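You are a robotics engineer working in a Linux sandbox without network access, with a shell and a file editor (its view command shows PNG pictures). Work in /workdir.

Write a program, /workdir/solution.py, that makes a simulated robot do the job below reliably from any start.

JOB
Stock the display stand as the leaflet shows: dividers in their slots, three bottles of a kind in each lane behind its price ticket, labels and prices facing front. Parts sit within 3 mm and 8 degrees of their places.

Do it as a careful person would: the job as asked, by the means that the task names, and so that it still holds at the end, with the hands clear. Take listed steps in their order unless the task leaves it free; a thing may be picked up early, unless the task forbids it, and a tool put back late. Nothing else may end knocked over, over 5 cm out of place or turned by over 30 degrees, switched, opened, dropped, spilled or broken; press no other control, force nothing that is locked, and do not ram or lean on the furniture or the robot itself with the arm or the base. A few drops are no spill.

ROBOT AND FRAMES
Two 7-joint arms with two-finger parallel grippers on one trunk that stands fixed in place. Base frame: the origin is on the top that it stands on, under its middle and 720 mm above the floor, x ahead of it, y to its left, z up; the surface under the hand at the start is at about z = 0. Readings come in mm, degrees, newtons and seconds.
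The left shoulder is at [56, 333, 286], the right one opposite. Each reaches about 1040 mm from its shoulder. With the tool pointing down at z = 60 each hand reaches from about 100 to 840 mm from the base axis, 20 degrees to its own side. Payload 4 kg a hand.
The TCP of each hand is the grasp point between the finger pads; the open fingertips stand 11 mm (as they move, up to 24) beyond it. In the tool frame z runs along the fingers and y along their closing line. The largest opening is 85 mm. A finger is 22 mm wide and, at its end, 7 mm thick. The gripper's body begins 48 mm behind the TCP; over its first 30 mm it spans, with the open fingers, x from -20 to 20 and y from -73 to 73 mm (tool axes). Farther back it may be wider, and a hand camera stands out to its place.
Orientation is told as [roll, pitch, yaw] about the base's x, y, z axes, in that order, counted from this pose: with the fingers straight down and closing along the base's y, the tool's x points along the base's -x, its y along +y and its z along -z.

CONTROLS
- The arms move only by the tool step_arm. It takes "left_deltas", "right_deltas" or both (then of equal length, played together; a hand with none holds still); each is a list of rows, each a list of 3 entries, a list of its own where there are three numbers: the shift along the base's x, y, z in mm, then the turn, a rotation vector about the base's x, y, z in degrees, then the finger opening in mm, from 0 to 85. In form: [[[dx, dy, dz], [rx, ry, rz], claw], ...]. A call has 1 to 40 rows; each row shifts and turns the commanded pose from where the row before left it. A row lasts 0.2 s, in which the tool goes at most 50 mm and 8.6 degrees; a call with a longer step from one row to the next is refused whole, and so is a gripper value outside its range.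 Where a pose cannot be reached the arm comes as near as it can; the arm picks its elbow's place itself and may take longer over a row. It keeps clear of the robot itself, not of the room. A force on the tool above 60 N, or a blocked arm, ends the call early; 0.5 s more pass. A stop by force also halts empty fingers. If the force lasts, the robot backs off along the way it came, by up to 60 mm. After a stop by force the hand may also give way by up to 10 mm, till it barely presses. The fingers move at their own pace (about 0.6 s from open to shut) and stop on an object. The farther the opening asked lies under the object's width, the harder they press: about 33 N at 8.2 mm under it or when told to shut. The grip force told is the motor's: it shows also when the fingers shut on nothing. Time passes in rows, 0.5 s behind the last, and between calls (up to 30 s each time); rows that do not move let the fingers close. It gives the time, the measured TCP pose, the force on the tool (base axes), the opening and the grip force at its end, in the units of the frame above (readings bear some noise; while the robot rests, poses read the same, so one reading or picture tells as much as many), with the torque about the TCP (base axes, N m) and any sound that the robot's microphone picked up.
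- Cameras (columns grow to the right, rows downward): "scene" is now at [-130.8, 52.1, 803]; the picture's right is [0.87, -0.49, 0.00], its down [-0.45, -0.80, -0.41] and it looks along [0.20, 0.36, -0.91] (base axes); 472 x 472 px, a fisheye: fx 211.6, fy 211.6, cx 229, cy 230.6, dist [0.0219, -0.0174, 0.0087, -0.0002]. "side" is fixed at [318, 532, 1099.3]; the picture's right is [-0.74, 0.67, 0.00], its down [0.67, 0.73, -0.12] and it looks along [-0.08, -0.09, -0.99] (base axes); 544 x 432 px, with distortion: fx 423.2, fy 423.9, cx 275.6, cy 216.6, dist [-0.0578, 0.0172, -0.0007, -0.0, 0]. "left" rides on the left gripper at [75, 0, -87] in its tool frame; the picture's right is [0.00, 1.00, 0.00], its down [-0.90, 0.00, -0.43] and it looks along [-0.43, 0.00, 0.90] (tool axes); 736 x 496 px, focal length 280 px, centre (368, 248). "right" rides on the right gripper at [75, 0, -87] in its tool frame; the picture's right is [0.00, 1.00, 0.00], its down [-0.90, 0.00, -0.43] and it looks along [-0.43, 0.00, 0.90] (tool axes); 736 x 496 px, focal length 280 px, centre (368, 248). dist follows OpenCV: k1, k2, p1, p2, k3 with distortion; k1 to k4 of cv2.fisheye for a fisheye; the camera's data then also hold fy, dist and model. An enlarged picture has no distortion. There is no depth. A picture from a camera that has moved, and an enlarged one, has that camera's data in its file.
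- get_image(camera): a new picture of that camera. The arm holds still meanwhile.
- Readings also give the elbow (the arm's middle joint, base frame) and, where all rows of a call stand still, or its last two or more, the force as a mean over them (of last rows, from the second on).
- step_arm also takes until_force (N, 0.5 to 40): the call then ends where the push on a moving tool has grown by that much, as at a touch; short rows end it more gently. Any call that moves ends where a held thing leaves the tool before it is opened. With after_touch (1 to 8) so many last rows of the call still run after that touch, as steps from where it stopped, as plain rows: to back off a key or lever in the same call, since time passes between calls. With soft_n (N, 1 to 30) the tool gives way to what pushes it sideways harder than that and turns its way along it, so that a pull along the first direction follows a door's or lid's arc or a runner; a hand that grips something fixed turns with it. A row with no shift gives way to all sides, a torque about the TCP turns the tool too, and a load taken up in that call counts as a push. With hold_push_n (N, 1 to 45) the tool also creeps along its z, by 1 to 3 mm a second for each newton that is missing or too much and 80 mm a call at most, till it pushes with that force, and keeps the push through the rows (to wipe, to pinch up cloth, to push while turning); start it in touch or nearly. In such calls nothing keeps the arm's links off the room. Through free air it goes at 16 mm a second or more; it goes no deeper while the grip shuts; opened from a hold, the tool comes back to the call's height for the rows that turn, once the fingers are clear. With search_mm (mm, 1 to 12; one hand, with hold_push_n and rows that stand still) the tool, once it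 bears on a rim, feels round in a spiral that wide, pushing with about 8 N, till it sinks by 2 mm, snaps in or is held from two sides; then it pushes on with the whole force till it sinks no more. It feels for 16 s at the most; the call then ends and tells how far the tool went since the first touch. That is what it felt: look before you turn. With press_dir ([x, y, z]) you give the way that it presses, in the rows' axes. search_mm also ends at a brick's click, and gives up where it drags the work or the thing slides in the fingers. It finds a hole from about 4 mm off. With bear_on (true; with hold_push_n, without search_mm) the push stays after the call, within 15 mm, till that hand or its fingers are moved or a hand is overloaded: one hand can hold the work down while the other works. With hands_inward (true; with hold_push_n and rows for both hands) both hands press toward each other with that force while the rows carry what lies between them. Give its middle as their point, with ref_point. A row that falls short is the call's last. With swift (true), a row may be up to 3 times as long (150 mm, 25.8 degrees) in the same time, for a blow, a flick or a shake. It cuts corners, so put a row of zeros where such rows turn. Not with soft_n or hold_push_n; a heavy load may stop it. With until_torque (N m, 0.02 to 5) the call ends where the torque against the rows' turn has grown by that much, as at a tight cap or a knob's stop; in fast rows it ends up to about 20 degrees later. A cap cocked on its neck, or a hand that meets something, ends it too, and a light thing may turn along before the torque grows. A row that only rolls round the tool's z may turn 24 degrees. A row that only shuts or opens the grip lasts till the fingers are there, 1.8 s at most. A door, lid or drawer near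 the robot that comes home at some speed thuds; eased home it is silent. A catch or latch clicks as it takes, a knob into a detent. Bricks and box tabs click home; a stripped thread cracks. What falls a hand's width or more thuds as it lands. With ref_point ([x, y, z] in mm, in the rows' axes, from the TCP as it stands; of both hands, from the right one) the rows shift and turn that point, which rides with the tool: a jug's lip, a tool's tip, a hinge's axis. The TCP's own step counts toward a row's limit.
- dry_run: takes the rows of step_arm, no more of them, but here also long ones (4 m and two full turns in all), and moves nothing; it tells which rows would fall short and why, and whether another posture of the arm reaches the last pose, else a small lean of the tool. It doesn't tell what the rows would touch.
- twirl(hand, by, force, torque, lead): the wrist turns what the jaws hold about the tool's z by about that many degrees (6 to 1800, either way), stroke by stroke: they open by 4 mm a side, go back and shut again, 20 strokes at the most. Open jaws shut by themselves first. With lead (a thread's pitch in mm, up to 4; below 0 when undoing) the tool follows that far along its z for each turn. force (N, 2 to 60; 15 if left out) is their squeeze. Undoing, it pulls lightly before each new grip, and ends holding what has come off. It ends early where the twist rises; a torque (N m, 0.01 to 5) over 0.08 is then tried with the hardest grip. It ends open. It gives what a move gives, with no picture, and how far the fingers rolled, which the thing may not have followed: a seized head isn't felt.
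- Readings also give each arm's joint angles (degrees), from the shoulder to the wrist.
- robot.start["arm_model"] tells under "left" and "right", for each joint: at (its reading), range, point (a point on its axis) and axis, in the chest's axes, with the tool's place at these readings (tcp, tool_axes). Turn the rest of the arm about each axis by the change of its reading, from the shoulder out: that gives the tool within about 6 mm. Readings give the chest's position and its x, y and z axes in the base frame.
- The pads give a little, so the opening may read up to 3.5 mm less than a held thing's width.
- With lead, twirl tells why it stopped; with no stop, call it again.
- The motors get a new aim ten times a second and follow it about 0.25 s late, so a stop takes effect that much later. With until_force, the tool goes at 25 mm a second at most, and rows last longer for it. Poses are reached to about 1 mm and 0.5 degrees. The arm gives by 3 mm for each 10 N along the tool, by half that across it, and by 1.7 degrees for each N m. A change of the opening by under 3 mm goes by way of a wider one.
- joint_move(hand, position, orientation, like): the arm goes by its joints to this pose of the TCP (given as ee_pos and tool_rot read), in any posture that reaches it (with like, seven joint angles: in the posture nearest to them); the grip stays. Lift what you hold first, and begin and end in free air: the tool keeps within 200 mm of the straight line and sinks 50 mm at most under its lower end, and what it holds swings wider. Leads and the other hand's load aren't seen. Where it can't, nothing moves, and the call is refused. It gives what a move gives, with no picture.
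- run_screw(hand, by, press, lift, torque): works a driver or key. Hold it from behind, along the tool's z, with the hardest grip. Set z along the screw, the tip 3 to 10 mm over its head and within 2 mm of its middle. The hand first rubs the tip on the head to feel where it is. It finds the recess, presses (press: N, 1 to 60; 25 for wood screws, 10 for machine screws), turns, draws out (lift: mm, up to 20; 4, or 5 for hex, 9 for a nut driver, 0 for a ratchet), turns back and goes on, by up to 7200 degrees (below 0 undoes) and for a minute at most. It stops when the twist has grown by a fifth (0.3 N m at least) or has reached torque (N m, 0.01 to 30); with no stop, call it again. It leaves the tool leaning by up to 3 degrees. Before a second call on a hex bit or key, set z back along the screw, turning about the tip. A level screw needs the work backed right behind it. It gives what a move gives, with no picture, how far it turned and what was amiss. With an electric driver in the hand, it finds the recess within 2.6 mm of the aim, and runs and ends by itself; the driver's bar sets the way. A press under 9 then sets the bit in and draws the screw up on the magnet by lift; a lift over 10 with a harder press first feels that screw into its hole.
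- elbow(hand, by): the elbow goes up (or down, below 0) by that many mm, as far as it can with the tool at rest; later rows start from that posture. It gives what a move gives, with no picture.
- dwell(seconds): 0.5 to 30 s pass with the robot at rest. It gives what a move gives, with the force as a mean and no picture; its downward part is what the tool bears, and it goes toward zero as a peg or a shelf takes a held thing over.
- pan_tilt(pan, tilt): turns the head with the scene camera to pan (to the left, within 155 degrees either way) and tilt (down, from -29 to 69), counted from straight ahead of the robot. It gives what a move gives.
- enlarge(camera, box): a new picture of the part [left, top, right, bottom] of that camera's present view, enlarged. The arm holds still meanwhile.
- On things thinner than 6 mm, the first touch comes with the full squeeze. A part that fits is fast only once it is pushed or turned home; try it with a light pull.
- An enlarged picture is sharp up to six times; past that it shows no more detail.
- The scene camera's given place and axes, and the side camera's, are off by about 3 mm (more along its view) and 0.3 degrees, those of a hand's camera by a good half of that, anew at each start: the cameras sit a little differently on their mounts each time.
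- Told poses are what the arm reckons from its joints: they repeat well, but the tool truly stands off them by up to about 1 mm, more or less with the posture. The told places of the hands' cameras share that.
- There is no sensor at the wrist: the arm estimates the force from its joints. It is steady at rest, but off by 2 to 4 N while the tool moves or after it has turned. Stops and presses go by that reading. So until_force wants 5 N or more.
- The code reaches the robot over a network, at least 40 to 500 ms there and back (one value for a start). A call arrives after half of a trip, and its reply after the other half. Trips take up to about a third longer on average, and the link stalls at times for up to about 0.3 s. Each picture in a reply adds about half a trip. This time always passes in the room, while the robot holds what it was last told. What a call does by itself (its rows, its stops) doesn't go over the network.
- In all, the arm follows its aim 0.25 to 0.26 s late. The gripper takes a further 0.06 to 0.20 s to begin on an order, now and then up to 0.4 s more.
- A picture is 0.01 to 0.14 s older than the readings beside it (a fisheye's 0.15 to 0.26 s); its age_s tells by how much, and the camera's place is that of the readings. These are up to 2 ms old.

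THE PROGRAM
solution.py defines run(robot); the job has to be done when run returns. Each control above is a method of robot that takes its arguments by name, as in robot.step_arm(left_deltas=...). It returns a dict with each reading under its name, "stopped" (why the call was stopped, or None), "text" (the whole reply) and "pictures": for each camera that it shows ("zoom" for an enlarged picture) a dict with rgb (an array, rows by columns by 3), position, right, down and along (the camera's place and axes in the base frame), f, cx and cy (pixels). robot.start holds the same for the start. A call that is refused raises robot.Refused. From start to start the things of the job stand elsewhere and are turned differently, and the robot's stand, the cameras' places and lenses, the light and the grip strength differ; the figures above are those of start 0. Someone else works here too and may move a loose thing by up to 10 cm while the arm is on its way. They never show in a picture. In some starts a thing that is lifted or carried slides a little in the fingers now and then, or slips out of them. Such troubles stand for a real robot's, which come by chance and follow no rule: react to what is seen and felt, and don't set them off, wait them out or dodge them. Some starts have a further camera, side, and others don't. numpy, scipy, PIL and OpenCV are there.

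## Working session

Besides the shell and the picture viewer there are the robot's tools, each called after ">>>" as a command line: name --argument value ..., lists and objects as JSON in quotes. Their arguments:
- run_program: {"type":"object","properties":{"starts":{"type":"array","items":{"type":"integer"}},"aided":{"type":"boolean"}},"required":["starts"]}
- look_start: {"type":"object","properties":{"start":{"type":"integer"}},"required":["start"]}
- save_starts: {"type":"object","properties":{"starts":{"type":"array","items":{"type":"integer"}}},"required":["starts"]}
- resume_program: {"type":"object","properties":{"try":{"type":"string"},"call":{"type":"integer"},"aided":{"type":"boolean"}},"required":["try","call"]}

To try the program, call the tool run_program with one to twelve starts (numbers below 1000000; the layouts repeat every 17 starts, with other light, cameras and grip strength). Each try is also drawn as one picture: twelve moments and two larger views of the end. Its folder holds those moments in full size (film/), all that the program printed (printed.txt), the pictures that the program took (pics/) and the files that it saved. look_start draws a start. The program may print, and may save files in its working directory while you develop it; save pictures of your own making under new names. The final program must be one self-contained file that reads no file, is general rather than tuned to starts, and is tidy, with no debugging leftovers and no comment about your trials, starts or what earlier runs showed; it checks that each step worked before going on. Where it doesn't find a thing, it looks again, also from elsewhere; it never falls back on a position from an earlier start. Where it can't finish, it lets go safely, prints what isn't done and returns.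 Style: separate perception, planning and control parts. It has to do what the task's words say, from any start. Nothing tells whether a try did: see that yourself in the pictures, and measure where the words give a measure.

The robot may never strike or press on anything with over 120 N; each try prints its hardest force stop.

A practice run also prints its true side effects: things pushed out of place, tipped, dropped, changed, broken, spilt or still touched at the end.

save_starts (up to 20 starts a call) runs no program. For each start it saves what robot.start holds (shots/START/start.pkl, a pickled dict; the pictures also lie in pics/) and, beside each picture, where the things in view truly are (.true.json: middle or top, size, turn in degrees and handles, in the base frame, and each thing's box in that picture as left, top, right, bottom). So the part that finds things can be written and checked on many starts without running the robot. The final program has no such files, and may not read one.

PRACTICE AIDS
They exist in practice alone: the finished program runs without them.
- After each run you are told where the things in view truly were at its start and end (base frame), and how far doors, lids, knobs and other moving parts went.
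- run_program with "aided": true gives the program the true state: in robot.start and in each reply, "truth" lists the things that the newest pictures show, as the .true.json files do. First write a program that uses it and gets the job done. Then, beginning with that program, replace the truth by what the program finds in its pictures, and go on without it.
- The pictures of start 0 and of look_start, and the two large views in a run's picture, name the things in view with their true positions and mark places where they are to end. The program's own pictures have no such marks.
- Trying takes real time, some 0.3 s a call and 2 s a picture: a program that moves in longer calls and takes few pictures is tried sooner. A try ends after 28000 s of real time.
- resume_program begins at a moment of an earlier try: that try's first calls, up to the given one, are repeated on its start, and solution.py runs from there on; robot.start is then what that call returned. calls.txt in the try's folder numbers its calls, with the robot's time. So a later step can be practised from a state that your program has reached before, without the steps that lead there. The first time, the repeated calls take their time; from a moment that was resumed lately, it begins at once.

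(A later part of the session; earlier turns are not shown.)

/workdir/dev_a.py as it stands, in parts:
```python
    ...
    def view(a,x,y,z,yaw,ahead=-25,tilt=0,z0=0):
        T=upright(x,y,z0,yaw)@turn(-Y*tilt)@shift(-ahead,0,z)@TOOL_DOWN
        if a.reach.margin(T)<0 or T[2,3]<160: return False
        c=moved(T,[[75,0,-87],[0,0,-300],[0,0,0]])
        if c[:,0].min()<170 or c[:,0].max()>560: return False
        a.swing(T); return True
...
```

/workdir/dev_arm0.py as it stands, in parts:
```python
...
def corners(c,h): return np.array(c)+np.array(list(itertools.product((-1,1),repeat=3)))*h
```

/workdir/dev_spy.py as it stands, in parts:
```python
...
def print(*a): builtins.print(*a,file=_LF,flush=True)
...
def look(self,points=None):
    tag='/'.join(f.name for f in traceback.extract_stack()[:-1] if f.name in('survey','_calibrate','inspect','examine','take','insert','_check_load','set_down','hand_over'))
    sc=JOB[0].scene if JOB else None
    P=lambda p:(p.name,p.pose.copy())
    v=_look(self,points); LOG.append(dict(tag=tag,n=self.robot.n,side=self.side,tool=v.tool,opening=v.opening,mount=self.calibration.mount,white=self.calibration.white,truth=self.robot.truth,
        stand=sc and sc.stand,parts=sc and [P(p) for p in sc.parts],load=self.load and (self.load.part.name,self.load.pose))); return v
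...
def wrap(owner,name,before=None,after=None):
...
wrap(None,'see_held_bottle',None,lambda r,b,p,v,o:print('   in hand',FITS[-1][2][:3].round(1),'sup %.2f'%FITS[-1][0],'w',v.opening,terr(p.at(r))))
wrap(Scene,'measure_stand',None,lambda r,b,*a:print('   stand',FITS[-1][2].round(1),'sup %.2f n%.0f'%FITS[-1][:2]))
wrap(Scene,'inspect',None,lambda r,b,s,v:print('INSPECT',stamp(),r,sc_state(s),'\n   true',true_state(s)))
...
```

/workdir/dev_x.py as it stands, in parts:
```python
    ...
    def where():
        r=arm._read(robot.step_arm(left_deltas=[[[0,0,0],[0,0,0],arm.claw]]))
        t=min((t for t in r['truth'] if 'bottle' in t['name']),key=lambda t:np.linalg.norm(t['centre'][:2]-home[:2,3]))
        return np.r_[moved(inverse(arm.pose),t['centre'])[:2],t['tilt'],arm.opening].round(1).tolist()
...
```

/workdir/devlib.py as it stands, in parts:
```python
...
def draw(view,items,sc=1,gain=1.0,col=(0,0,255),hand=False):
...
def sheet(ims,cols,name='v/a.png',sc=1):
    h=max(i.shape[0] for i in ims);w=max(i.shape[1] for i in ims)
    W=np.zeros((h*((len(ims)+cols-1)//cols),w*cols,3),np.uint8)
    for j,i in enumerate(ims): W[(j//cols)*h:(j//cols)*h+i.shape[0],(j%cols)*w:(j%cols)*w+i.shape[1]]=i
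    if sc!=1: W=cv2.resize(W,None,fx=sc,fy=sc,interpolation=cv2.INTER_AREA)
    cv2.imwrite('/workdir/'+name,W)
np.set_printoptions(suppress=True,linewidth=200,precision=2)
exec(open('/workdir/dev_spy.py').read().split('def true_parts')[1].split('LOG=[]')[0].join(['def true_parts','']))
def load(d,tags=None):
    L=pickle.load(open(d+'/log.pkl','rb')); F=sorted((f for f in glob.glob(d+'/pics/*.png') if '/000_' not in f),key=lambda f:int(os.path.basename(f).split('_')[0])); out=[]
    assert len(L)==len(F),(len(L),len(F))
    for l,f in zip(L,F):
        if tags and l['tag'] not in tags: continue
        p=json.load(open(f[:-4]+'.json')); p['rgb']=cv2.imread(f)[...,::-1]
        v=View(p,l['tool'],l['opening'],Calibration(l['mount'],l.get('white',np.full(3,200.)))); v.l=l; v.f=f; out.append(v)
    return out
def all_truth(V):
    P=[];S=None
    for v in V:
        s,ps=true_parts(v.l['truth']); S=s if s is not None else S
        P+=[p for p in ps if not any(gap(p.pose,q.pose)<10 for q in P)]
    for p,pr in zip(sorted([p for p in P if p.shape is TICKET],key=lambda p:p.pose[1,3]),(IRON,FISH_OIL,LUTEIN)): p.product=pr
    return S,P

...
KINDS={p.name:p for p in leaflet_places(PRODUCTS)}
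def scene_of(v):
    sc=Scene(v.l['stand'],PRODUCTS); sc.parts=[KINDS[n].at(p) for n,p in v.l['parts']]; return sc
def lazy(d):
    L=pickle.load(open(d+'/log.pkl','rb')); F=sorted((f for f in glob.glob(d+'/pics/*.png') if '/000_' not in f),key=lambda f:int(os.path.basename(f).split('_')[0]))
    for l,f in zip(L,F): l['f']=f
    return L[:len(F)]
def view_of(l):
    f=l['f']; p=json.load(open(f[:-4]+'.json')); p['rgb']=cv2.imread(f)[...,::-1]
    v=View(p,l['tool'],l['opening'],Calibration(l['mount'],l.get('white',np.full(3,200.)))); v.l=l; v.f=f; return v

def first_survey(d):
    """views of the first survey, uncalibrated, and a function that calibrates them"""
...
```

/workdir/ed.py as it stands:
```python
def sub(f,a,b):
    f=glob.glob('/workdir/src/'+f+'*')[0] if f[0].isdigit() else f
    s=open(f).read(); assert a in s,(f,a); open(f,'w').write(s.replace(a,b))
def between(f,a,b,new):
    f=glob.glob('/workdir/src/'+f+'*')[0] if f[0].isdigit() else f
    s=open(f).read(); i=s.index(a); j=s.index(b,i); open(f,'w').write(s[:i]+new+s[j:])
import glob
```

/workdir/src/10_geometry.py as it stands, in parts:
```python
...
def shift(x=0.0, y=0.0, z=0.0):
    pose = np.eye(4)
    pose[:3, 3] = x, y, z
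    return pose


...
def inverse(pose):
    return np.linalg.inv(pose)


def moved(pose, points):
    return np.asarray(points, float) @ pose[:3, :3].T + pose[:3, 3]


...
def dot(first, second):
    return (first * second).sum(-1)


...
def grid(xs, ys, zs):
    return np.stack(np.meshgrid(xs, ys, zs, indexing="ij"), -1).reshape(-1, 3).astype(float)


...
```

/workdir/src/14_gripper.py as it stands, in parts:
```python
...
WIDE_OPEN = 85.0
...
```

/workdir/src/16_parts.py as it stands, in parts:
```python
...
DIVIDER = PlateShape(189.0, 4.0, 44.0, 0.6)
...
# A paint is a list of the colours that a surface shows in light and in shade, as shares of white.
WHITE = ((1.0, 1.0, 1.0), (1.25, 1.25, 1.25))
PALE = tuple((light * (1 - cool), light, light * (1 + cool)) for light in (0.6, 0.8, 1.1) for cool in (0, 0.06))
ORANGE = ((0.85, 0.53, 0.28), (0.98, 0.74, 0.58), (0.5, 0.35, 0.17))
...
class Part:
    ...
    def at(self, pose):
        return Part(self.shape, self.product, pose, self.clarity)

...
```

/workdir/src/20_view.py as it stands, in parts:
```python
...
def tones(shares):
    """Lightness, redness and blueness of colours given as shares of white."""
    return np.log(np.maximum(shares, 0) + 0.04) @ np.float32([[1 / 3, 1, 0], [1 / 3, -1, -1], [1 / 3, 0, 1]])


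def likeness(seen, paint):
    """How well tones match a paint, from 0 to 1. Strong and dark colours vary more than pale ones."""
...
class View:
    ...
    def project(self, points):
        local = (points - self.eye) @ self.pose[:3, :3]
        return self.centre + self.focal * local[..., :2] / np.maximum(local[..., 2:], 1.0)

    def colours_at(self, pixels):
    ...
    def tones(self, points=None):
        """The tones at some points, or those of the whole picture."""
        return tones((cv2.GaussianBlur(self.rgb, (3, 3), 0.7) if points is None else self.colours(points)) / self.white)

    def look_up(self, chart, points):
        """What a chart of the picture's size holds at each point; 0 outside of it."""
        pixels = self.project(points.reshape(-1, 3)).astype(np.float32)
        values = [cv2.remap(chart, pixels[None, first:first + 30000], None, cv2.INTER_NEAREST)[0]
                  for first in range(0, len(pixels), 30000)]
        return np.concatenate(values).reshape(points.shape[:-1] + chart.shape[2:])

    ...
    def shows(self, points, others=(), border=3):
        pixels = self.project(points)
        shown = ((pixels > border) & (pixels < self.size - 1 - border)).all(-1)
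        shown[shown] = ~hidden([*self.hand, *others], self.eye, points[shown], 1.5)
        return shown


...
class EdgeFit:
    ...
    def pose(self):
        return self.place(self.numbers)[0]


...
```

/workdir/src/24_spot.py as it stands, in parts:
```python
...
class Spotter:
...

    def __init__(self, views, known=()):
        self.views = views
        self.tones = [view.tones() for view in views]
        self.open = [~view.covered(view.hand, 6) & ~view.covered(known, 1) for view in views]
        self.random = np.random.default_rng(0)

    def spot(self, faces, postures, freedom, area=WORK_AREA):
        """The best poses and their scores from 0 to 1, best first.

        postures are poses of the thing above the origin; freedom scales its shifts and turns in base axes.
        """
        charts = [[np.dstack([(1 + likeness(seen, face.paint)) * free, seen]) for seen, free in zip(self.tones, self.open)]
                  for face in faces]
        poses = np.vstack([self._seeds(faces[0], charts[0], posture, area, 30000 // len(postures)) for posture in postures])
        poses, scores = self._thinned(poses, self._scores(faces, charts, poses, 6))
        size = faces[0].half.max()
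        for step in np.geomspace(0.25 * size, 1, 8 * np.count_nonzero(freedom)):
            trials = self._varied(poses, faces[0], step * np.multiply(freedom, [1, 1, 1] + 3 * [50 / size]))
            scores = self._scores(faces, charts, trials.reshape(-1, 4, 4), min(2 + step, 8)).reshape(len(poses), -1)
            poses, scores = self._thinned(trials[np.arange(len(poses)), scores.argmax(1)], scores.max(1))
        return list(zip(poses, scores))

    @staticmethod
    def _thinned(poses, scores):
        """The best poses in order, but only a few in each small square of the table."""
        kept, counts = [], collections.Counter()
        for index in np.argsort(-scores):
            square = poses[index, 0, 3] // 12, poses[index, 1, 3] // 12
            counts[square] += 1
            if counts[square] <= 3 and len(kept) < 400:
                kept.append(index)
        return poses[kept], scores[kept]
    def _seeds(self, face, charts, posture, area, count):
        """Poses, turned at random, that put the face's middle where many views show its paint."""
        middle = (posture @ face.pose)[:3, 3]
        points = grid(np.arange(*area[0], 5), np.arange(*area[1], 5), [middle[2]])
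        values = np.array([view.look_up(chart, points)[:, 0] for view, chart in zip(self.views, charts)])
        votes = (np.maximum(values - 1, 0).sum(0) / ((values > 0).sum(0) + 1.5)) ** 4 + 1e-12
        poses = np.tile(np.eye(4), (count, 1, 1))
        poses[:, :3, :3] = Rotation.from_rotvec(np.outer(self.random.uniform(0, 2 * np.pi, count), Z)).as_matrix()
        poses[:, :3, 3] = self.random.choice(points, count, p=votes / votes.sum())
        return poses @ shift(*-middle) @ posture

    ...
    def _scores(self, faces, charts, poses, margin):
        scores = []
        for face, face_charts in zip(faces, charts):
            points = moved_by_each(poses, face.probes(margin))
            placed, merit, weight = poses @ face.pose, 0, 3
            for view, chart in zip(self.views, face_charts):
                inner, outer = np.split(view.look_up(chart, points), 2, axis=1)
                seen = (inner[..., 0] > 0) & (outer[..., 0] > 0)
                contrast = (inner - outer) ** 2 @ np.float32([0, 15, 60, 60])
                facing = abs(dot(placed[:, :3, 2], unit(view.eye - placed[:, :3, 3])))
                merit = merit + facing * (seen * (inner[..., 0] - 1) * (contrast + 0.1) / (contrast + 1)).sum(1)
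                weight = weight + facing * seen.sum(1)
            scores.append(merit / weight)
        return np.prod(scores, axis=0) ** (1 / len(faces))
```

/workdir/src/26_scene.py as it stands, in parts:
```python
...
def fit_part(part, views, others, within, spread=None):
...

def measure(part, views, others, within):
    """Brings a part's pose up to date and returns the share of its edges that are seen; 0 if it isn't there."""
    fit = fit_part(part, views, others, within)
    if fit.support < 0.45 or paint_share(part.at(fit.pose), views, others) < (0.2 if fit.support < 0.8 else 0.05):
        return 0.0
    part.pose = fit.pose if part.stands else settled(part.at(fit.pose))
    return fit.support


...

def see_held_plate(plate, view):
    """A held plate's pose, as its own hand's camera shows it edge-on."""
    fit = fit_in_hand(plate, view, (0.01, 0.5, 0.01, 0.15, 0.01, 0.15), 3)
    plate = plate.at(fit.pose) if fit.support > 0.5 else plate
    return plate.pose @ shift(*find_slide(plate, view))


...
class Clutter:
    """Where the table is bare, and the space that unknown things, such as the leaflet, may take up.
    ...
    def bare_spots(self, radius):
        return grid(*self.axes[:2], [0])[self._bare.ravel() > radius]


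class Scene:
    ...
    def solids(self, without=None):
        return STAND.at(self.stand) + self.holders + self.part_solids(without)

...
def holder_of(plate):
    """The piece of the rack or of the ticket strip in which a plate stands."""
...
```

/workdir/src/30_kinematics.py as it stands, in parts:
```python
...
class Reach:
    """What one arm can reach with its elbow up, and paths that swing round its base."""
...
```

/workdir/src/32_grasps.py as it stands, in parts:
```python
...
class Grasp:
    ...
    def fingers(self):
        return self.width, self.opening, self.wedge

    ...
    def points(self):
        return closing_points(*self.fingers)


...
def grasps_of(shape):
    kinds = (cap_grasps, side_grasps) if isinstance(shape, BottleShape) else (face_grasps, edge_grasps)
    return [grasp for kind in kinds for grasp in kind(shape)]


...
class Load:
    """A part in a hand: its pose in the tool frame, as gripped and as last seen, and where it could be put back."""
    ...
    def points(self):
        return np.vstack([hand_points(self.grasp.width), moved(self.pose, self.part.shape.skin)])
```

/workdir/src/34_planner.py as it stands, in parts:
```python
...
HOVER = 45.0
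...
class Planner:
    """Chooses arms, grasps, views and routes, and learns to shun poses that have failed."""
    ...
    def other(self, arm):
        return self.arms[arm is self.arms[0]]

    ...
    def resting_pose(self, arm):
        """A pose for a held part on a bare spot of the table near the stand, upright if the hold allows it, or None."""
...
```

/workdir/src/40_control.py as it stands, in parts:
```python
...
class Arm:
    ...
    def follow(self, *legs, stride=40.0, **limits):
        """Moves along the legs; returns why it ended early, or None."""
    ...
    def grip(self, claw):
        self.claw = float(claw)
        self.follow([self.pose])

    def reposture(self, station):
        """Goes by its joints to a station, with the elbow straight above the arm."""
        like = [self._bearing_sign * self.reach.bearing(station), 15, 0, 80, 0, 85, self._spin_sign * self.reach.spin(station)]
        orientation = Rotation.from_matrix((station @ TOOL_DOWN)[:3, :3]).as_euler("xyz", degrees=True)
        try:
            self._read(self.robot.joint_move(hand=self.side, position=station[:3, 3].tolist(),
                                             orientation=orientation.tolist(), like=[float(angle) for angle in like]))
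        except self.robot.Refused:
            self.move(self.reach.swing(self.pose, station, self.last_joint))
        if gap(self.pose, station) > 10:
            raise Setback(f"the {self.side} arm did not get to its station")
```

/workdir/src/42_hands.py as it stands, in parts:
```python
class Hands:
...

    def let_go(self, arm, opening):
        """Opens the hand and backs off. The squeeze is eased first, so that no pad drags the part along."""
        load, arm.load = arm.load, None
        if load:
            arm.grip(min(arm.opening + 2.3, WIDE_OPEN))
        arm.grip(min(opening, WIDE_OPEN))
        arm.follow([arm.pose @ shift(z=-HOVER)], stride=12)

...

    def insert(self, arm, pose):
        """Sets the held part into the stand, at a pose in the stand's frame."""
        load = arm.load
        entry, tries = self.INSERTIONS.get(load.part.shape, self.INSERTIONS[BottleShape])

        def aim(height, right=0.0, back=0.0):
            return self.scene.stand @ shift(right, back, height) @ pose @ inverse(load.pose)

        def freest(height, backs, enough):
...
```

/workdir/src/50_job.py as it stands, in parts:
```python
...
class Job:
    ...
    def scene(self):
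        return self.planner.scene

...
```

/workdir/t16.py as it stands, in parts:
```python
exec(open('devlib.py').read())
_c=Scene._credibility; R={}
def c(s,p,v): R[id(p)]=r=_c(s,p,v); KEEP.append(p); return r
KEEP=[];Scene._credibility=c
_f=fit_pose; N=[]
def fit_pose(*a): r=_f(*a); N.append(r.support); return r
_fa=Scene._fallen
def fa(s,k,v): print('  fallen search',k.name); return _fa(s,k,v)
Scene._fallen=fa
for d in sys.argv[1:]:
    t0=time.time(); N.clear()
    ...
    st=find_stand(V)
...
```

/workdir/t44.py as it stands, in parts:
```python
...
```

View /workdir/v/a.png

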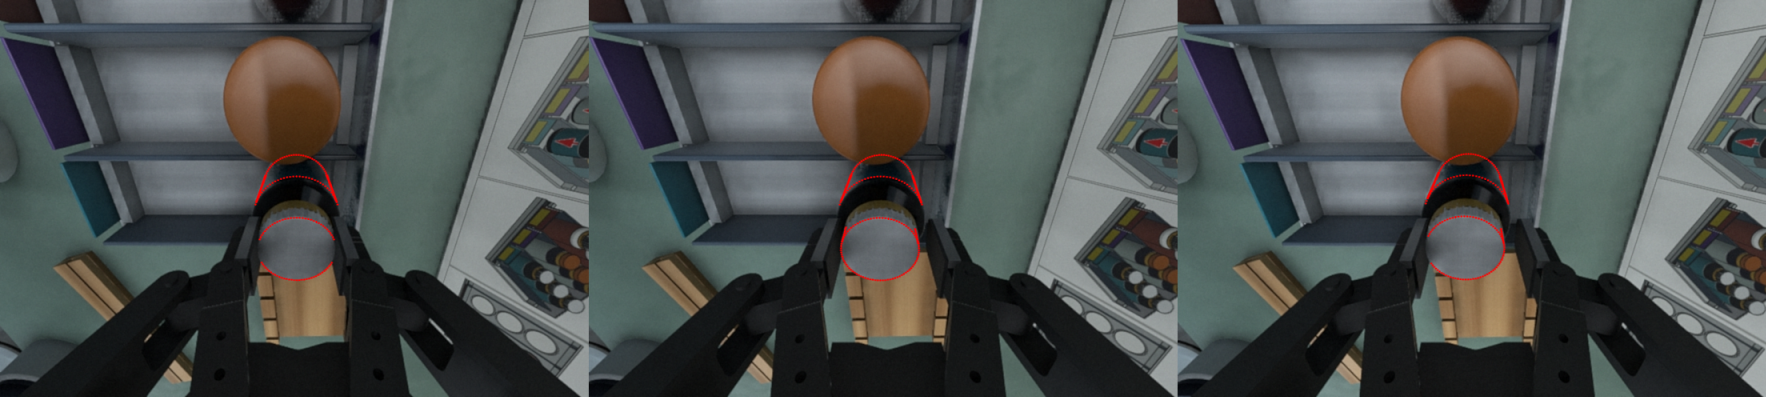

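```bash
cd /workdir && python3 - <<'E'
exec(open('ed.py').read())
sub('40','''    def reposture(self, station):''','''    def ease_open(self, claw):
        """Opens step by step, so that no pad drags the part along."""
        for step in sorted({min(self.opening + 1.2, claw), min(self.opening + 4.3, claw), claw}):
            self.grip(min(step, WIDE_OPEN))

    def reposture(self, station):''')
between('42','    def let_go(self','    def insert(self','''    def let_go(self, arm, opening, part=None):
        """Opens the hand and backs off. A bottle that has gone aside with one pad is first centred again."""
        arm.load = None
        arm.ease_open(opening)
        for _ in range(3 if part and part.is_bottle and part.stands else 0):
            if off_centre(part, arm.look(), self.scene.solids(part)) < 1.5:
                break
            arm.grip(0)
            arm.ease_open(opening)
        arm.follow([arm.pose @ shift(z=-HOVER)], stride=12)

    def _release(self, arm, pose):
        part = arm.load.part.at(pose)
        self.scene.parts.append(part)
        self.let_go(arm, arm.load.grasp.opening, part)

''')
sub('26','''def see_held_plate(plate, view):''','''def off_centre(bottle, view, others):
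    """How far a bottle stands from the middle between the open fingers."""
    fit = fit_part(bottle, [view], others, 8)
    return abs(moved(inverse(view.tool), bottle.at(fit.pose).middle)[1]) if fit.support > 0.45 else 0.0


def see_held_plate(plate, view):''')
sub('dev_spy.py','''wrap(Scene,'measure_stand\'''','''wrap(None,'off_centre',None,lambda r,b,p,v,o:print('   off centre %.1f sup %.2f'%(r,FITS[-1][0])))
wrap(Scene,'measure_stand\'''')
E
grep -n "divider" runs/023_start208/log.txt | cut -c1-150 | head -30
```

```text
10:== [61 131s cpu86] divider 0
11:   can_take True left divider [ 419. -349.   31.] g7 w4/14 lean30 direct twist 3.7
12:   measure True divider 1 [ 0.6 -1.3 -0. ] sup 0.82 terr [0.2 0.3 0.8] yaw -0 tilt 0/0
13:   measure True divider 2 [ 0.2 -0.7 -0.6] sup 0.90 terr [ 0.3 -0.3  0.2] yaw -0 tilt 0/0
19:== [86 203s cpu89] divider 1
22:   can_take True right divider [ 417. -386.   31.] g22 w4/14 lean0 direct twist 0.4
23:   measure True divider 1 [ 0.7  0.6 -0.1] sup 0.64 terr [0.3 1.6 0.9] yaw -0 tilt 0/0
24:   measure True divider 2 [ 0.1 -1.1 -1.3] sup 0.91 terr [ 0.4  0.5 -0.3] yaw -0 tilt 0/0
44:== [133 274s cpu92] divider 2
45:   can_take True right divider [ 415. -422.   30.] g49 w4/14 lean0 direct twist 8.5
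46:   measure True divider 1 [ 0.5 -0.1 -0.6] sup 0.99 terr [ 0.1  1.  -0.2] yaw -0 tilt 0/0
47:   measure True divider 2 [ 0.7 -0.4  0.4] sup 0.91 terr [0.9 0.6 0.2] yaw -0 tilt 0/0
54:== [159 311s cpu93] divider 3
55:   can_take True right divider [ 434. -459.   30.] g22 w4/14 lean0 direct twist 0.1
56:   measure True divider 1 [-0.7  0.1 -0. ] sup 0.58 terr [20.2 -0.  -0.5] yaw -0 tilt 0/0
57:   measure True divider 2 [ 0.4 -0.5  0.5] sup 0.65 terr [20.6 -0.5  0. ] yaw -0 tilt 0/0
75:== [206 379s cpu96] divider 3
76:   can_take True right divider [ 314. -238.   41.] g11 w4/14 lean20 direct twist 19.4
77:   measure True divider 1 [ 1.1  0.4 -2.2] sup 0.86 terr [19.3  2.4 -4. ] yaw 0 tilt 6/4
78:   measure True divider 2 [1.9 0.8 0.2] sup 0.73 terr [21.2  3.2 -3.8] yaw 0 tilt 5/4
79:   can_take True right divider [ 317. -237.   39.] g11 w4/14 lean20 direct twist 30.2
80:   measure True divider 3 [ 1.6 -0.7  1.7] sup 0.63 terr [22.8  2.5 -2.1] yaw -0 tilt 4/4
98:== [258 449s cpu99] divider 3
99:   can_take True right divider [ 314. -238.   41.] g11 w4/14 lean20 direct twist 7.1
100:   measure True divider 1 [ 0.8  0.1 -1.7] sup 0.84 terr [23.   2.2 -3.9] yaw 0 tilt 6/4
101:   measure True divider 2 [-2.  -0.7 -0.9] sup 0.68 terr [21.1  1.5 -4.8] yaw -0 tilt 6/4
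102:   can_take True right divider [ 313. -239.   38.] g11 w4/14 lean20 direct twist 50.4
103:   measure True divider 3 [0.1 0.1 2.4] sup 0.64 terr [21.2  1.5 -2.4] yaw -0 tilt 4/4
121:== [310 520s cpu103] divider 3
122:   can_take True right divider [ 315. -238.   41.] g11 w4/14 lean20 direct twist 4.1
```

```bash
cd /workdir && cat > t48.py <<'E'
# multi-start along length for plates, replay of examine pictures
exec(open('devlib.py').read())
for d in sys.argv[1:]:
    L=lazy(d)
    for i,l in enumerate(L):
        if l['tag']!='examine' or not l['truth']: continue
        v=view_of(l); sc=scene_of(v)
        p=min(sc.parts,key=lambda p:np.linalg.norm(v.project(p.middle)-v.size/2))
        if p.shape is not DIVIDER: continue
        T=[t for t in l['truth'] if 'divider' in t['name']]
        out=[]
        for s in np.linspace(-.2,.2,7)*p.shape.length:
            f=fit_part(p.at(p.pose@shift(s)),[v],sc.solids(p),10); q=p.at(f.pose)
            t=min(T,key=lambda t:np.linalg.norm(t['centre']-p.middle))
            out.append(((q.middle-t['centre'])@q.pose[:3,0],f.support))
        out=np.array(out); good=abs(out[:,0])<2.5
        print(d[5:],l['n'],'tilt %.0f'%p.tilt,'start %.0f %.2f'%tuple(out[3]),'good %.2f'%out[good,1].max(initial=0),'bad %.2f'%out[~good,1].max(initial=0))
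E
python3 t48.py runs/023_start208 runs/023_start2[1-2][0-3] runs/023_start245 runs/023_start258 runs/019_start1[01][23]
```

```text
023_start208 66 tilt 0 start -1 0.91 good 0.91 bad 0.74
023_start208 94 tilt 0 start -0 0.82 good 0.82 bad 0.59
023_start208 139 tilt 0 start 0 0.92 good 0.92 bad 0.70
023_start208 164 tilt 0 start -21 0.65 good 0.90 bad 0.68
023_start208 211 tilt 4 start 20 0.86 good 0.98 bad 0.86
023_start208 214 tilt 6 start 20 0.82 good 0.97 bad 0.82
023_start208 263 tilt 4 start 23 0.84 good 0.98 bad 0.87
023_start208 266 tilt 6 start 24 0.80 good 0.97 bad 0.92
023_start208 315 tilt 4 start 21 0.85 good 1.00 bad 0.88
023_start208 318 tilt 6 start 22 0.81 good 0.98 bad 0.92
023_start208 367 tilt 4 start 19 0.86 good 0.98 bad 0.86
023_start208 370 tilt 6 start 20 0.82 good 0.98 bad 0.91
023_start208 917 tilt 4 start 25 0.81 good 0.95 bad 0.84
023_start208 920 tilt 4 start 27 0.78 good 0.94 bad 0.89
023_start208 991 tilt 4 start 23 0.90 good 0.96 bad 0.90
023_start208 994 tilt 4 start 26 0.79 good 0.94 bad 0.89
023_start213 66 tilt 0 start -1 0.91 good 0.91 bad 0.84
023_start213 91 tilt 0 start 0 0.55 good 0.55 bad 0.43
023_start213 117 tilt 0 start 0 0.91 good 0.91 bad 0.73
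023_start213 142 tilt 0 start -1 0.89 good 0.89 bad 0.75
023_start220 73 tilt 0 start 3 0.84 good 0.84 bad 0.84
023_start220 98 tilt 0 start -2 0.82 good 0.82 bad 0.68
023_start220 123 tilt 0 start 2 0.80 good 0.80 bad 0.53
023_start220 151 tilt 0 start -0 0.88 good 0.88 bad 0.62
023_start222 66 tilt 0 start 3 0.86 good 0.00 bad 0.88
023_start222 92 tilt 0 start -2 0.87 good 0.87 bad 0.72
023_start222 119 tilt 0 start 4 0.89 good 0.00 bad 0.89
023_start222 145 tilt 0 start 2 0.85 good 0.85 bad 0.70
023_start245 65 tilt 0 start -1 0.80 good 0.80 bad 0.53
023_start245 92 tilt 0 start -2 0.64 good 0.64 bad 0.44
023_start245 155 tilt 88 start 1 0.98 good 0.98 bad 0.87
023_start245 158 tilt 93 start 3 0.98 good 0.00 bad 0.98
023_start245 165 tilt 92 start 0 0.98 good 0.98 bad 0.88
023_start245 168 tilt 92 start 3 0.99 good 0.00 bad 0.99
023_start245 229 tilt 89 start 1 0.95 good 0.95 bad 0.88
023_start245 232 tilt 84 start 0 0.97 good 0.97 bad 0.88
023_start245 276 tilt 0 start 2 0.79 good 0.79 bad 0.52
023_start245 305 tilt 0 start 1 0.69 good 0.69 bad 0.42
023_start258 65 tilt 0 start -0 0.62 good 0.62 bad 0.47
023_start258 90 tilt 0 start 0 0.59 good 0.59 bad 0.48
023_start258 118 tilt 0 start 1 0.82 good 0.82 bad 0.63
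023_start258 143 tilt 0 start -1 0.86 good 0.86 bad 0.69
019_start102 65 tilt 0 start 2 0.79 good 0.79 bad 0.61
019_start102 90 tilt 0 start 1 0.71 good 0.71 bad 0.55
019_start102 118 tilt 0 start -0 0.91 good 0.91 bad 0.67
019_start102 143 tilt 0 start 1 0.93 good 0.93 bad 0.73
019_start113 65 tilt 0 start -0 0.92 good 0.92 bad 0.71
019_start113 90 tilt 0 start -0 0.92 good 0.92 bad 0.70
019_start113 118 tilt 0 start 1 0.87 good 0.87 bad 0.68
019_start113 144 tilt 0 start -0 0.70 good 0.70 bad 0.66
```

```bash
cd /workdir && python3 - <<'E'
exec(open('ed.py').read())
sub('26','''    fit = fit_part(part, views, others, within)
    if fit.support < 0.45 or paint''','''    fit = fit_part(part, views, others, within)
    if part.shape is DIVIDER and fit.support > 0.35:
        fit = slid_along(part, fit, views, others, within)
    if fit.support < 0.45 or paint''')
sub('26','''def measure(part, views''','''def slid_along(divider, fit, views, others, within):
    """A divider's long edges also fit when its ends do not; so the fit is tried further along its length."""
    fits = [fit_part(divider.at(divider.pose @ shift(x)), views, others, within) for x in (-36, -24, -12, 12, 24, 36)]
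    best = max(fits, key=lambda other: other.support)
    return best if best.support > fit.support + 0.035 else fit


def measure(part, views''')
sub('16','''WHITE = ((1.0, 1.0, 1.0), (1.25, 1.25, 1.25))
PALE = tuple((light * (1 - cool), light, light * (1 + cool)) for light in (0.6, 0.8, 1.1) for cool in (0, 0.06))''',
'''WHITE = tuple((light * (1 - cool), light, light * (1 + cool)) for light in (1.0, 1.25) for cool in (-0.04, 0, 0.05))
PALE = tuple((light * (1 - cool), light, light * (1 + cool)) for light in (0.6, 0.8, 1.1) for cool in (0, 0.06))''')
sub('24','''    def __init__(self, views, known=()):
        self.views = views
        self.tones = [view.tones() for view in views]
''','''    # Charts hold bytes: these many for a unit of likeness or tone, with tones counted from an offset.
    UNIT, OFFSET = np.float32(50), np.float32([170, 128, 128])

    def __init__(self, views, known=()):
        self.views = views
        self.tones = [np.uint8(np.clip(self.UNIT * view.tones() + self.OFFSET + 0.5, 0, 255)) for view in views]
''')
sub('24','''        charts = [[np.dstack([(1 + likeness(seen, face.paint)) * free, seen]) for seen, free in zip(self.tones, self.open)]
                  for face in faces]
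''','''        charts = [self._charts(face.paint) for face in faces]
''')
sub('24','''    @staticmethod
    def _thinned(''','''    def _charts(self, paint):
        """For each view and pixel: one more than the likeness to a paint, or 0 if it is covered; then the tones."""
        likenesses = (likeness((seen - self.OFFSET) / self.UNIT, paint) for seen in self.tones)
        return [np.dstack([np.uint8(self.UNIT * (1 + like) * free + 0.5), seen])
                for like, free, seen in zip(likenesses, self.open, self.tones)]

    @staticmethod
    def _thinned(''')
sub('24','view.look_up(chart, points)[:, 0] for','view.look_up(chart, points)[:, 0] / self.UNIT for')
sub('24','np.split(view.look_up(chart, points), 2, axis=1)','np.split(view.look_up(chart, points) / self.UNIT, 2, axis=1)')
E
python3 t44.py | tail -2; (python3 t16.py runs/023_start{208,213,220,222} > /tmp/a.txt & python3 t16.py runs/023_start{227,245,258,15} > /tmp/b.txt; wait; cat /tmp/a.txt /tmp/b.txt); grep -n -B14 -A3 "rest \[1047" runs/023_start208/log.txt | cut -c1-170
```

```text
380.452
87.19691824913025 16 390.652
023_208 0.89 0.72 True [] 76s worst 1.6 1.8 191.1 cred 0.40 iron bottle 0.40 iron ticket [] wall 710 spots 663
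023_213 0.86 0.71 True [] 78s worst 3.3 3.4 148.2 cred 0.40 iron bottle 0.43 lutein ticket [] wall 665 spots 1344
023_220 0.89 0.66 True [] 74s worst 3.5 3.7 107.0 cred 0.37 iron ticket 0.38 fish oil ticket [] wall 665 spots 1263
023_222 0.9 0.63 True [] 77s worst 2.4 2.4 117.7 cred 0.38 divider 0.38 iron ticket [] wall 710 spots 1546
  fallen search fish oil bottle
023_227 0.91 0.79 True [] 123s worst 2.0 2.1 169.3 cred 0.38 iron bottle 0.42 divider [] wall 785 spots 1130
023_245 0.92 0.74 True [] 83s worst 2.8 3.9 158.8 cred 0.33 iron bottle 0.39 iron bottle [] wall 710 spots 1790
023_258 0.92 0.74 True [] 72s worst 1.5 1.5 85.4 cred 0.39 fish oil ticket 0.40 lutein ticket [] wall 605 spots 937
023_15 0.89 0.73 True [] 54s worst 2.2 2.4 239.0 cred 0.43 fish oil ticket 0.43 lutein bottle [] wall 710 spots 1554
441-   slide [0. 0.] [ 0.1 -0.1 -0. ] sup 0.69 terr [26.   1.5 12.6] yaw -0 tilt 0/4
442-   stand [ 0.1  0.1 -0.   0.   0.   0. ] sup 0.82 n370
443-   ! 1031 ["stopped in row 7 (left hand): the force on the tool changed by as much as was asked; the commanded pose now lies on the row's line"]
444-   ! 1032 ["stopped in row 4 (left hand): the force on the tool changed by as much as was asked; the commanded pose now lies on the row's line"]
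445-   slide [0. 0.] [-0.5 -0.1 -0. ] sup 0.78 terr [26.   1.4 11.7] yaw 0 tilt 0/4
446-   stand [ 0.1 -0.   0.  -0.   0.  -0. ] sup 0.82 n366
447-   ! 1037 ["stopped in row 7 (left hand): the force on the tool changed by as much as was asked; the commanded pose now lies on the row's line"]
448-   ! 1038 ["stopped in row 4 (left hand): the force on the tool changed by as much as was asked; the commanded pose now lies on the row's line"]
449-   slide [0. 0.] [ 0.3 -0.1  0. ] sup 0.78 terr [26.5  1.4 11.4] yaw -0 tilt 0/5
450-   stand [-0.2 -0.2  0.  -0.   0.  -0. ] sup 0.82 n369
451-   ! 1043 ["stopped in row 7 (left hand): the force on the tool changed by as much as was asked; the commanded pose now lies on the row's line"]
452-   ! 1044 ["stopped in row 4 (left hand): the force on the tool changed by as much as was asked; the commanded pose now lies on the row's line"]
453-Setback: the divider does not go into its place
454-   slide [0. 0.] [ 0.1 -0.   0. ] sup 0.78 terr [25.9  2.  12. ] yaw -0 tilt 0/4
455:   rest [1047 1820s cpu227] False
456-Setback: there is no spot for the divider
457-   ! 1048 ["stopped in row 5 (left hand): the force on the tool changed by as much as was asked; the commanded pose now lies on the row's line"]
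458-   ! 1049 ["stopped in row 3 (left hand): the force on the tool changed by as much as was asked; the commanded pose now lies on the row's line"]
```

```bash
cd /workdir && python3 -m cProfile -o /tmp/p.prof t16.py runs/023_start208 && python3 -c "
import pstats; pstats.Stats('/tmp/p.prof').sort_stats('cumtime').print_stats(28)" | cut -c1-150 | tail -32; uptime; nproc
```

```text
023_208 0.89 0.72 True [] 43s worst 1.6 1.8 191.1 cred 0.40 iron bottle 0.40 iron ticket [] wall 710 spots 663

   ncalls  tottime  percall  cumtime  percall filename:lineno(function)
    547/1    0.009    0.000   43.953   43.953 {built-in method builtins.exec}
        1    0.000    0.000   43.953   43.953 t16.py:1(<module>)
        1    0.004    0.004   36.332   36.332 /workdir/src/26_scene.py:399(survey)
       11    0.028    0.003   31.575    2.870 /workdir/src/24_spot.py:38(spot)
      227    2.759    0.012   17.032    0.075 /workdir/src/24_spot.py:91(_scores)
        1    0.008    0.008   14.832   14.832 /workdir/src/26_scene.py:458(_racked_plates)
       16    0.121    0.008   13.457    0.841 /workdir/src/24_spot.py:53(_charts)
      272    0.599    0.002   12.824    0.047 /workdir/src/24_spot.py:55(<genexpr>)
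     5856    0.235    0.000   12.643    0.002 /workdir/src/20_view.py:73(look_up)
      309    4.625    0.015   12.233    0.040 /workdir/src/20_view.py:17(likeness)
        1    0.009    0.009   11.725   11.725 /workdir/src/26_scene.py:451(_standing_bottles)
    17081   10.854    0.001   10.854    0.001 /workdir/src/20_view.py:57(project)
   165715    9.688    0.000    9.688    0.000 {method 'reduce' of 'numpy.ufunc' objects}
    31465    0.031    0.000    8.591    0.000 {method 'sum' of 'numpy.ndarray' objects}
    14769    0.336    0.000    8.038    0.001 /workdir/src/10_geometry.py:54(dot)
        2    0.001    0.000    6.697    3.349 /workdir/src/26_scene.py:431(_admit_clear)
       16    0.002    0.000    6.669    0.417 t16.py:3(c)
       16    0.000    0.000    6.667    0.417 /workdir/src/26_scene.py:422(_credibility)
        1    0.001    0.001    6.406    6.406 /workdir/src/26_scene.py:33(find_stand)
       16    0.000    0.000    6.350    0.397 /workdir/src/26_scene.py:163(measure)
       40    0.002    0.000    6.249    0.156 /workdir/src/26_scene.py:134(fit_part)
        2    0.001    0.001    5.494    2.747 /workdir/src/26_scene.py:48(guesses)
       56    2.506    0.045    4.589    0.082 /workdir/src/20_view.py:163(search)
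        4    0.000    0.000    4.045    1.011 /workdir/src/26_scene.py:156(slid_along)
      224    0.015    0.000    3.277    0.015 /workdir/src/20_view.py:155(_match)
      864    0.449    0.001    2.959    0.003 /workdir/src/20_view.py:101(__init__)
       56    0.035    0.001    2.552    0.046 /workdir/src/20_view.py:183(refine)


 08:56:57 up  8:42,  0 users,  load average: 2.04, 2.20, 1.21
2
```

```bash
cd /workdir && python3 - <<'E'
exec(open('ed.py').read())
sub('10','return (first * second).sum(-1)','return np.einsum("...i,...i", first, second)')
sub('20','''        pixels = self.project(points.reshape(-1, 3)).astype(np.float32)
        values = [cv2.remap(chart, pixels[None, first:first + 30000], None, cv2.INTER_NEAREST)[0]
                  for first in range(0, len(pixels), 30000)]
''','''        pixels = np.ascontiguousarray(self.project(points.reshape(-1, 3)), np.float32)
        values = [cv2.remap(chart, pixels[None, first:first + 30000], None, cv2.INTER_NEAREST)[0]
                  for first in range(0, len(pixels), 30000)]
''')
sub('20','''        local = (points - self.eye) @ self.pose[:3, :3]
        return self.centre + self.focal * local[..., :2] / np.maximum(local[..., 2:], 1.0)
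''','''        local = self.pose[:3, :3].T @ points.reshape(-1, 3).T - (self.eye @ self.pose[:3, :3])[:, None]
        pixels = self.centre[:, None] + local[:2] * (self.focal / np.maximum(local[2], 1.0))
        return np.stack(pixels, -1).reshape(*points.shape[:-1], 2)
''')
sub('20','np.ascontiguousarray(self.project(points.reshape(-1, 3)), np.float32)','self.project(points.reshape(-1, 3)).astype(np.float32)')
E
python3 t16.py runs/023_start208
cat > t49.py <<'E'
# replay resting_pose: t49.py run call
exec(open('devlib.py').read())
d='runs/'+sys.argv[1].replace('_','_start'); n=int(sys.argv[2])
L=lazy(d); l=[l for l in L if l['n']<=n][-1]; v=view_of(l); sc=scene_of(v)
S=[view_of(x) for x in [x for x in L if x['tag']=='survey' and x['n']<n][-16:]]
P0=[KINDS[a].at(b) for a,b in next(x for x in L if x['tag']=='examine')['parts']]
for p in P0:
    if not p.is_bottle: sc.holders+=holder_of(p)
sc.clutter=Clutter(S,sc.solids(),sc.stand)
class A: pass
arms=[]
for s,y in(('left',333),('right',-333)):
    a=A(); a.side=s; a.reach=Reach([56,y,286]); a.load=None; a.outward=np.sign(y); arms.append(a)
pl=Planner(arms); pl.scene=sc
arm=arms[l['side']=='right']; part=KINDS[l['load'][0]].at(np.eye(4))
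g=min(grasps_of(part.shape),key=lambda g:np.linalg.norm((inverse(g.pose)-l['load'][1])[:3]*[50,50,50,1]))
arm.load=Load(part,g,l['load'][1])
print(len(sc.clutter.bare_spots(50)),len(sc.clutter.bare_spots(30)),pl.resting_pose(arm))
im=np.uint8(np.clip(sc.clutter._bare*3,0,255)); im=cv2.cvtColor(cv2.resize(im,None,fx=8,fy=8,interpolation=0),8)
for s in sc.solids()+pl.body: cv2.polylines(im,[cv2.convexHull(np.int32((s.corners[:,[1,0]]-[-800,0])/15*8))],True,(0,0,255))
sheet([im[::-1,::-1]]+[cv2.resize(draw(x,[]),(912,456)) for x in (S[1],S[6],S[9])],2)
E
python3 t49.py 023_208 1047
```

```text
023_208 0.89 0.72 True [] 30s worst 1.6 1.8 191.1 cred 0.40 iron bottle 0.40 iron ticket [] wall 710 spots 663
683 1087 None
```

View /workdir/v/a.png

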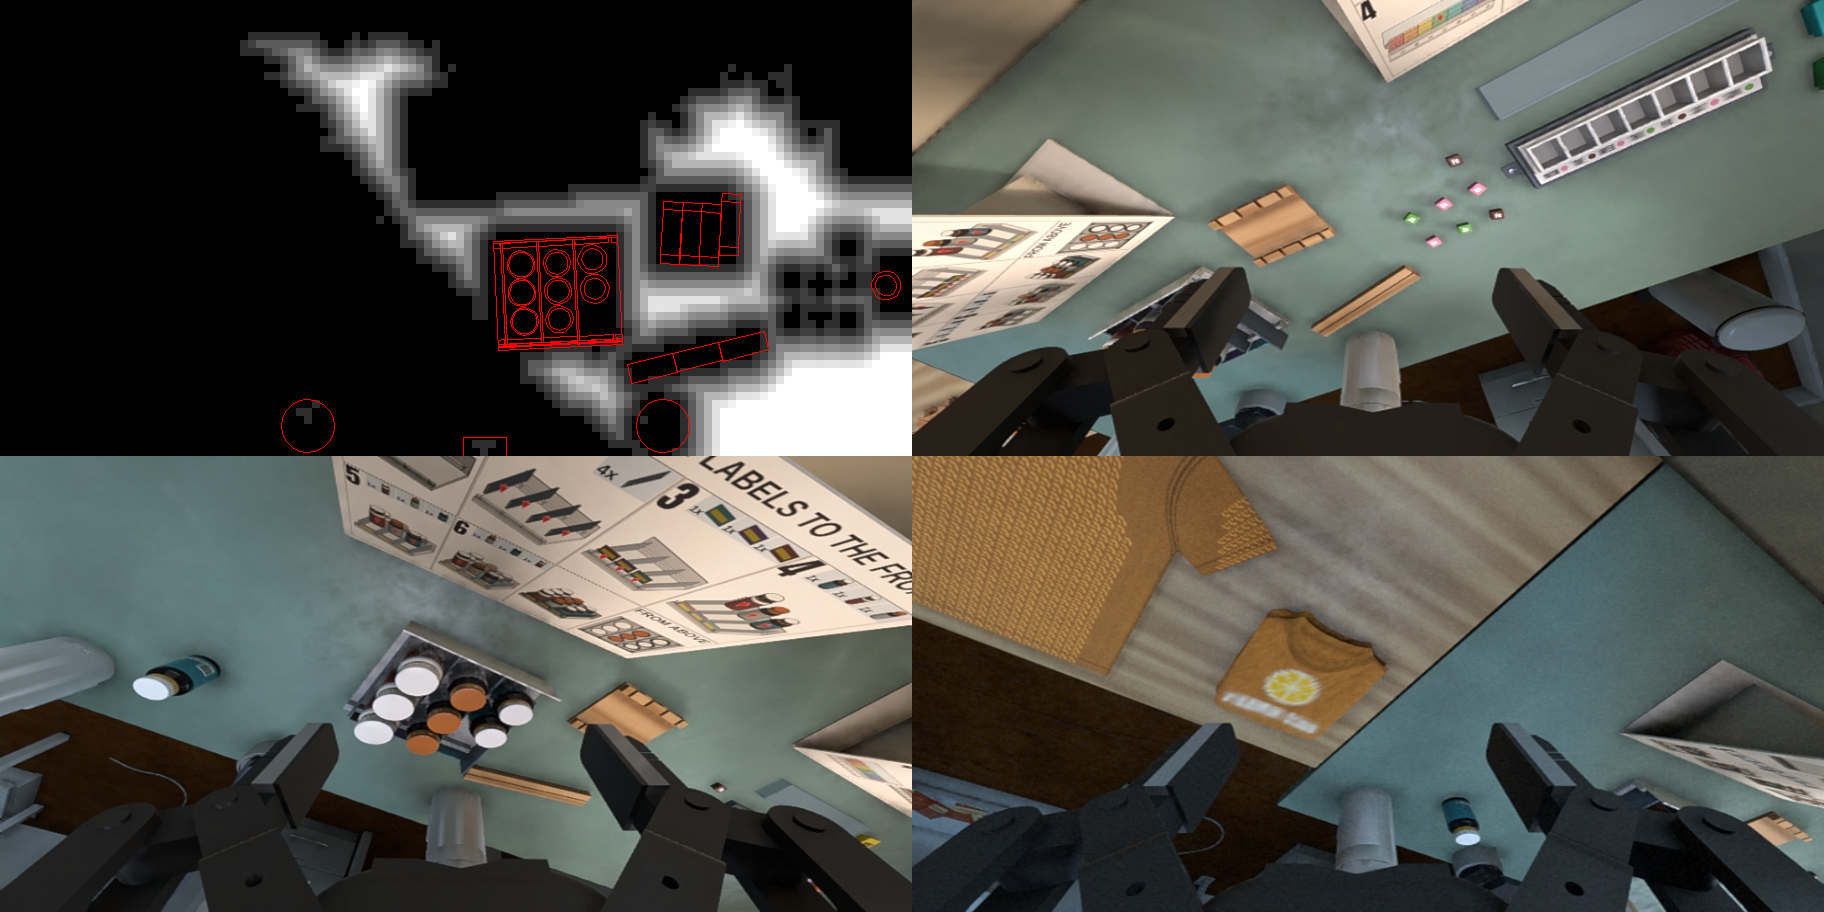

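```bash
cd /workdir && cat > t50.py <<'E'
exec(open('devlib.py').read())
import warnings; warnings.simplefilter('ignore')
ims=[]
for d in sys.argv[1:]:
    V,cal=first_survey(d); S,P=all_truth(V); cal(S)
    ax=[np.arange(0,850,10),np.arange(-800,900,10)]; pts=grid(*ax,[0])
    T=np.array([np.where(v.shows(pts)[:,None],v.look_up(v.tones(),pts),np.nan) for v in V])
    M=np.nanmedian(T,0).reshape(len(ax[0]),-1,3)[::-1,::-1]
    ar=np.linalg.norm(pts-S[:3,3],axis=1); ref=np.nanmedian(T[:,(ar>160)&(ar<240)].reshape(-1,3),0); print(d,ref)
    M=np.nan_to_num(M-ref)
    for ch,sc in ((M[...,0],1.0),((M[...,2]-M[...,1])/2,0.25),(-(M[...,1]+M[...,2])/2,0.125)):
        ims.append(cv2.resize(cv2.applyColorMap(np.uint8(np.clip(128+127*np.round(ch/sc*5)/5,0,255)),cv2.COLORMAP_JET),None,fx=3,fy=3,interpolation=0))
sheet(ims,3)
E
python3 t50.py runs/023_start{208,258,222,227,213}
```

```text
runs/023_start208 [-0.59 -0.13 -0.08]
runs/023_start258 [-0.73 -0.12 -0.07]
runs/023_start222 [-0.7  -0.13 -0.08]
runs/023_start227 [-0.82 -0.12 -0.08]
runs/023_start213 [-0.59 -0.14 -0.07]
```

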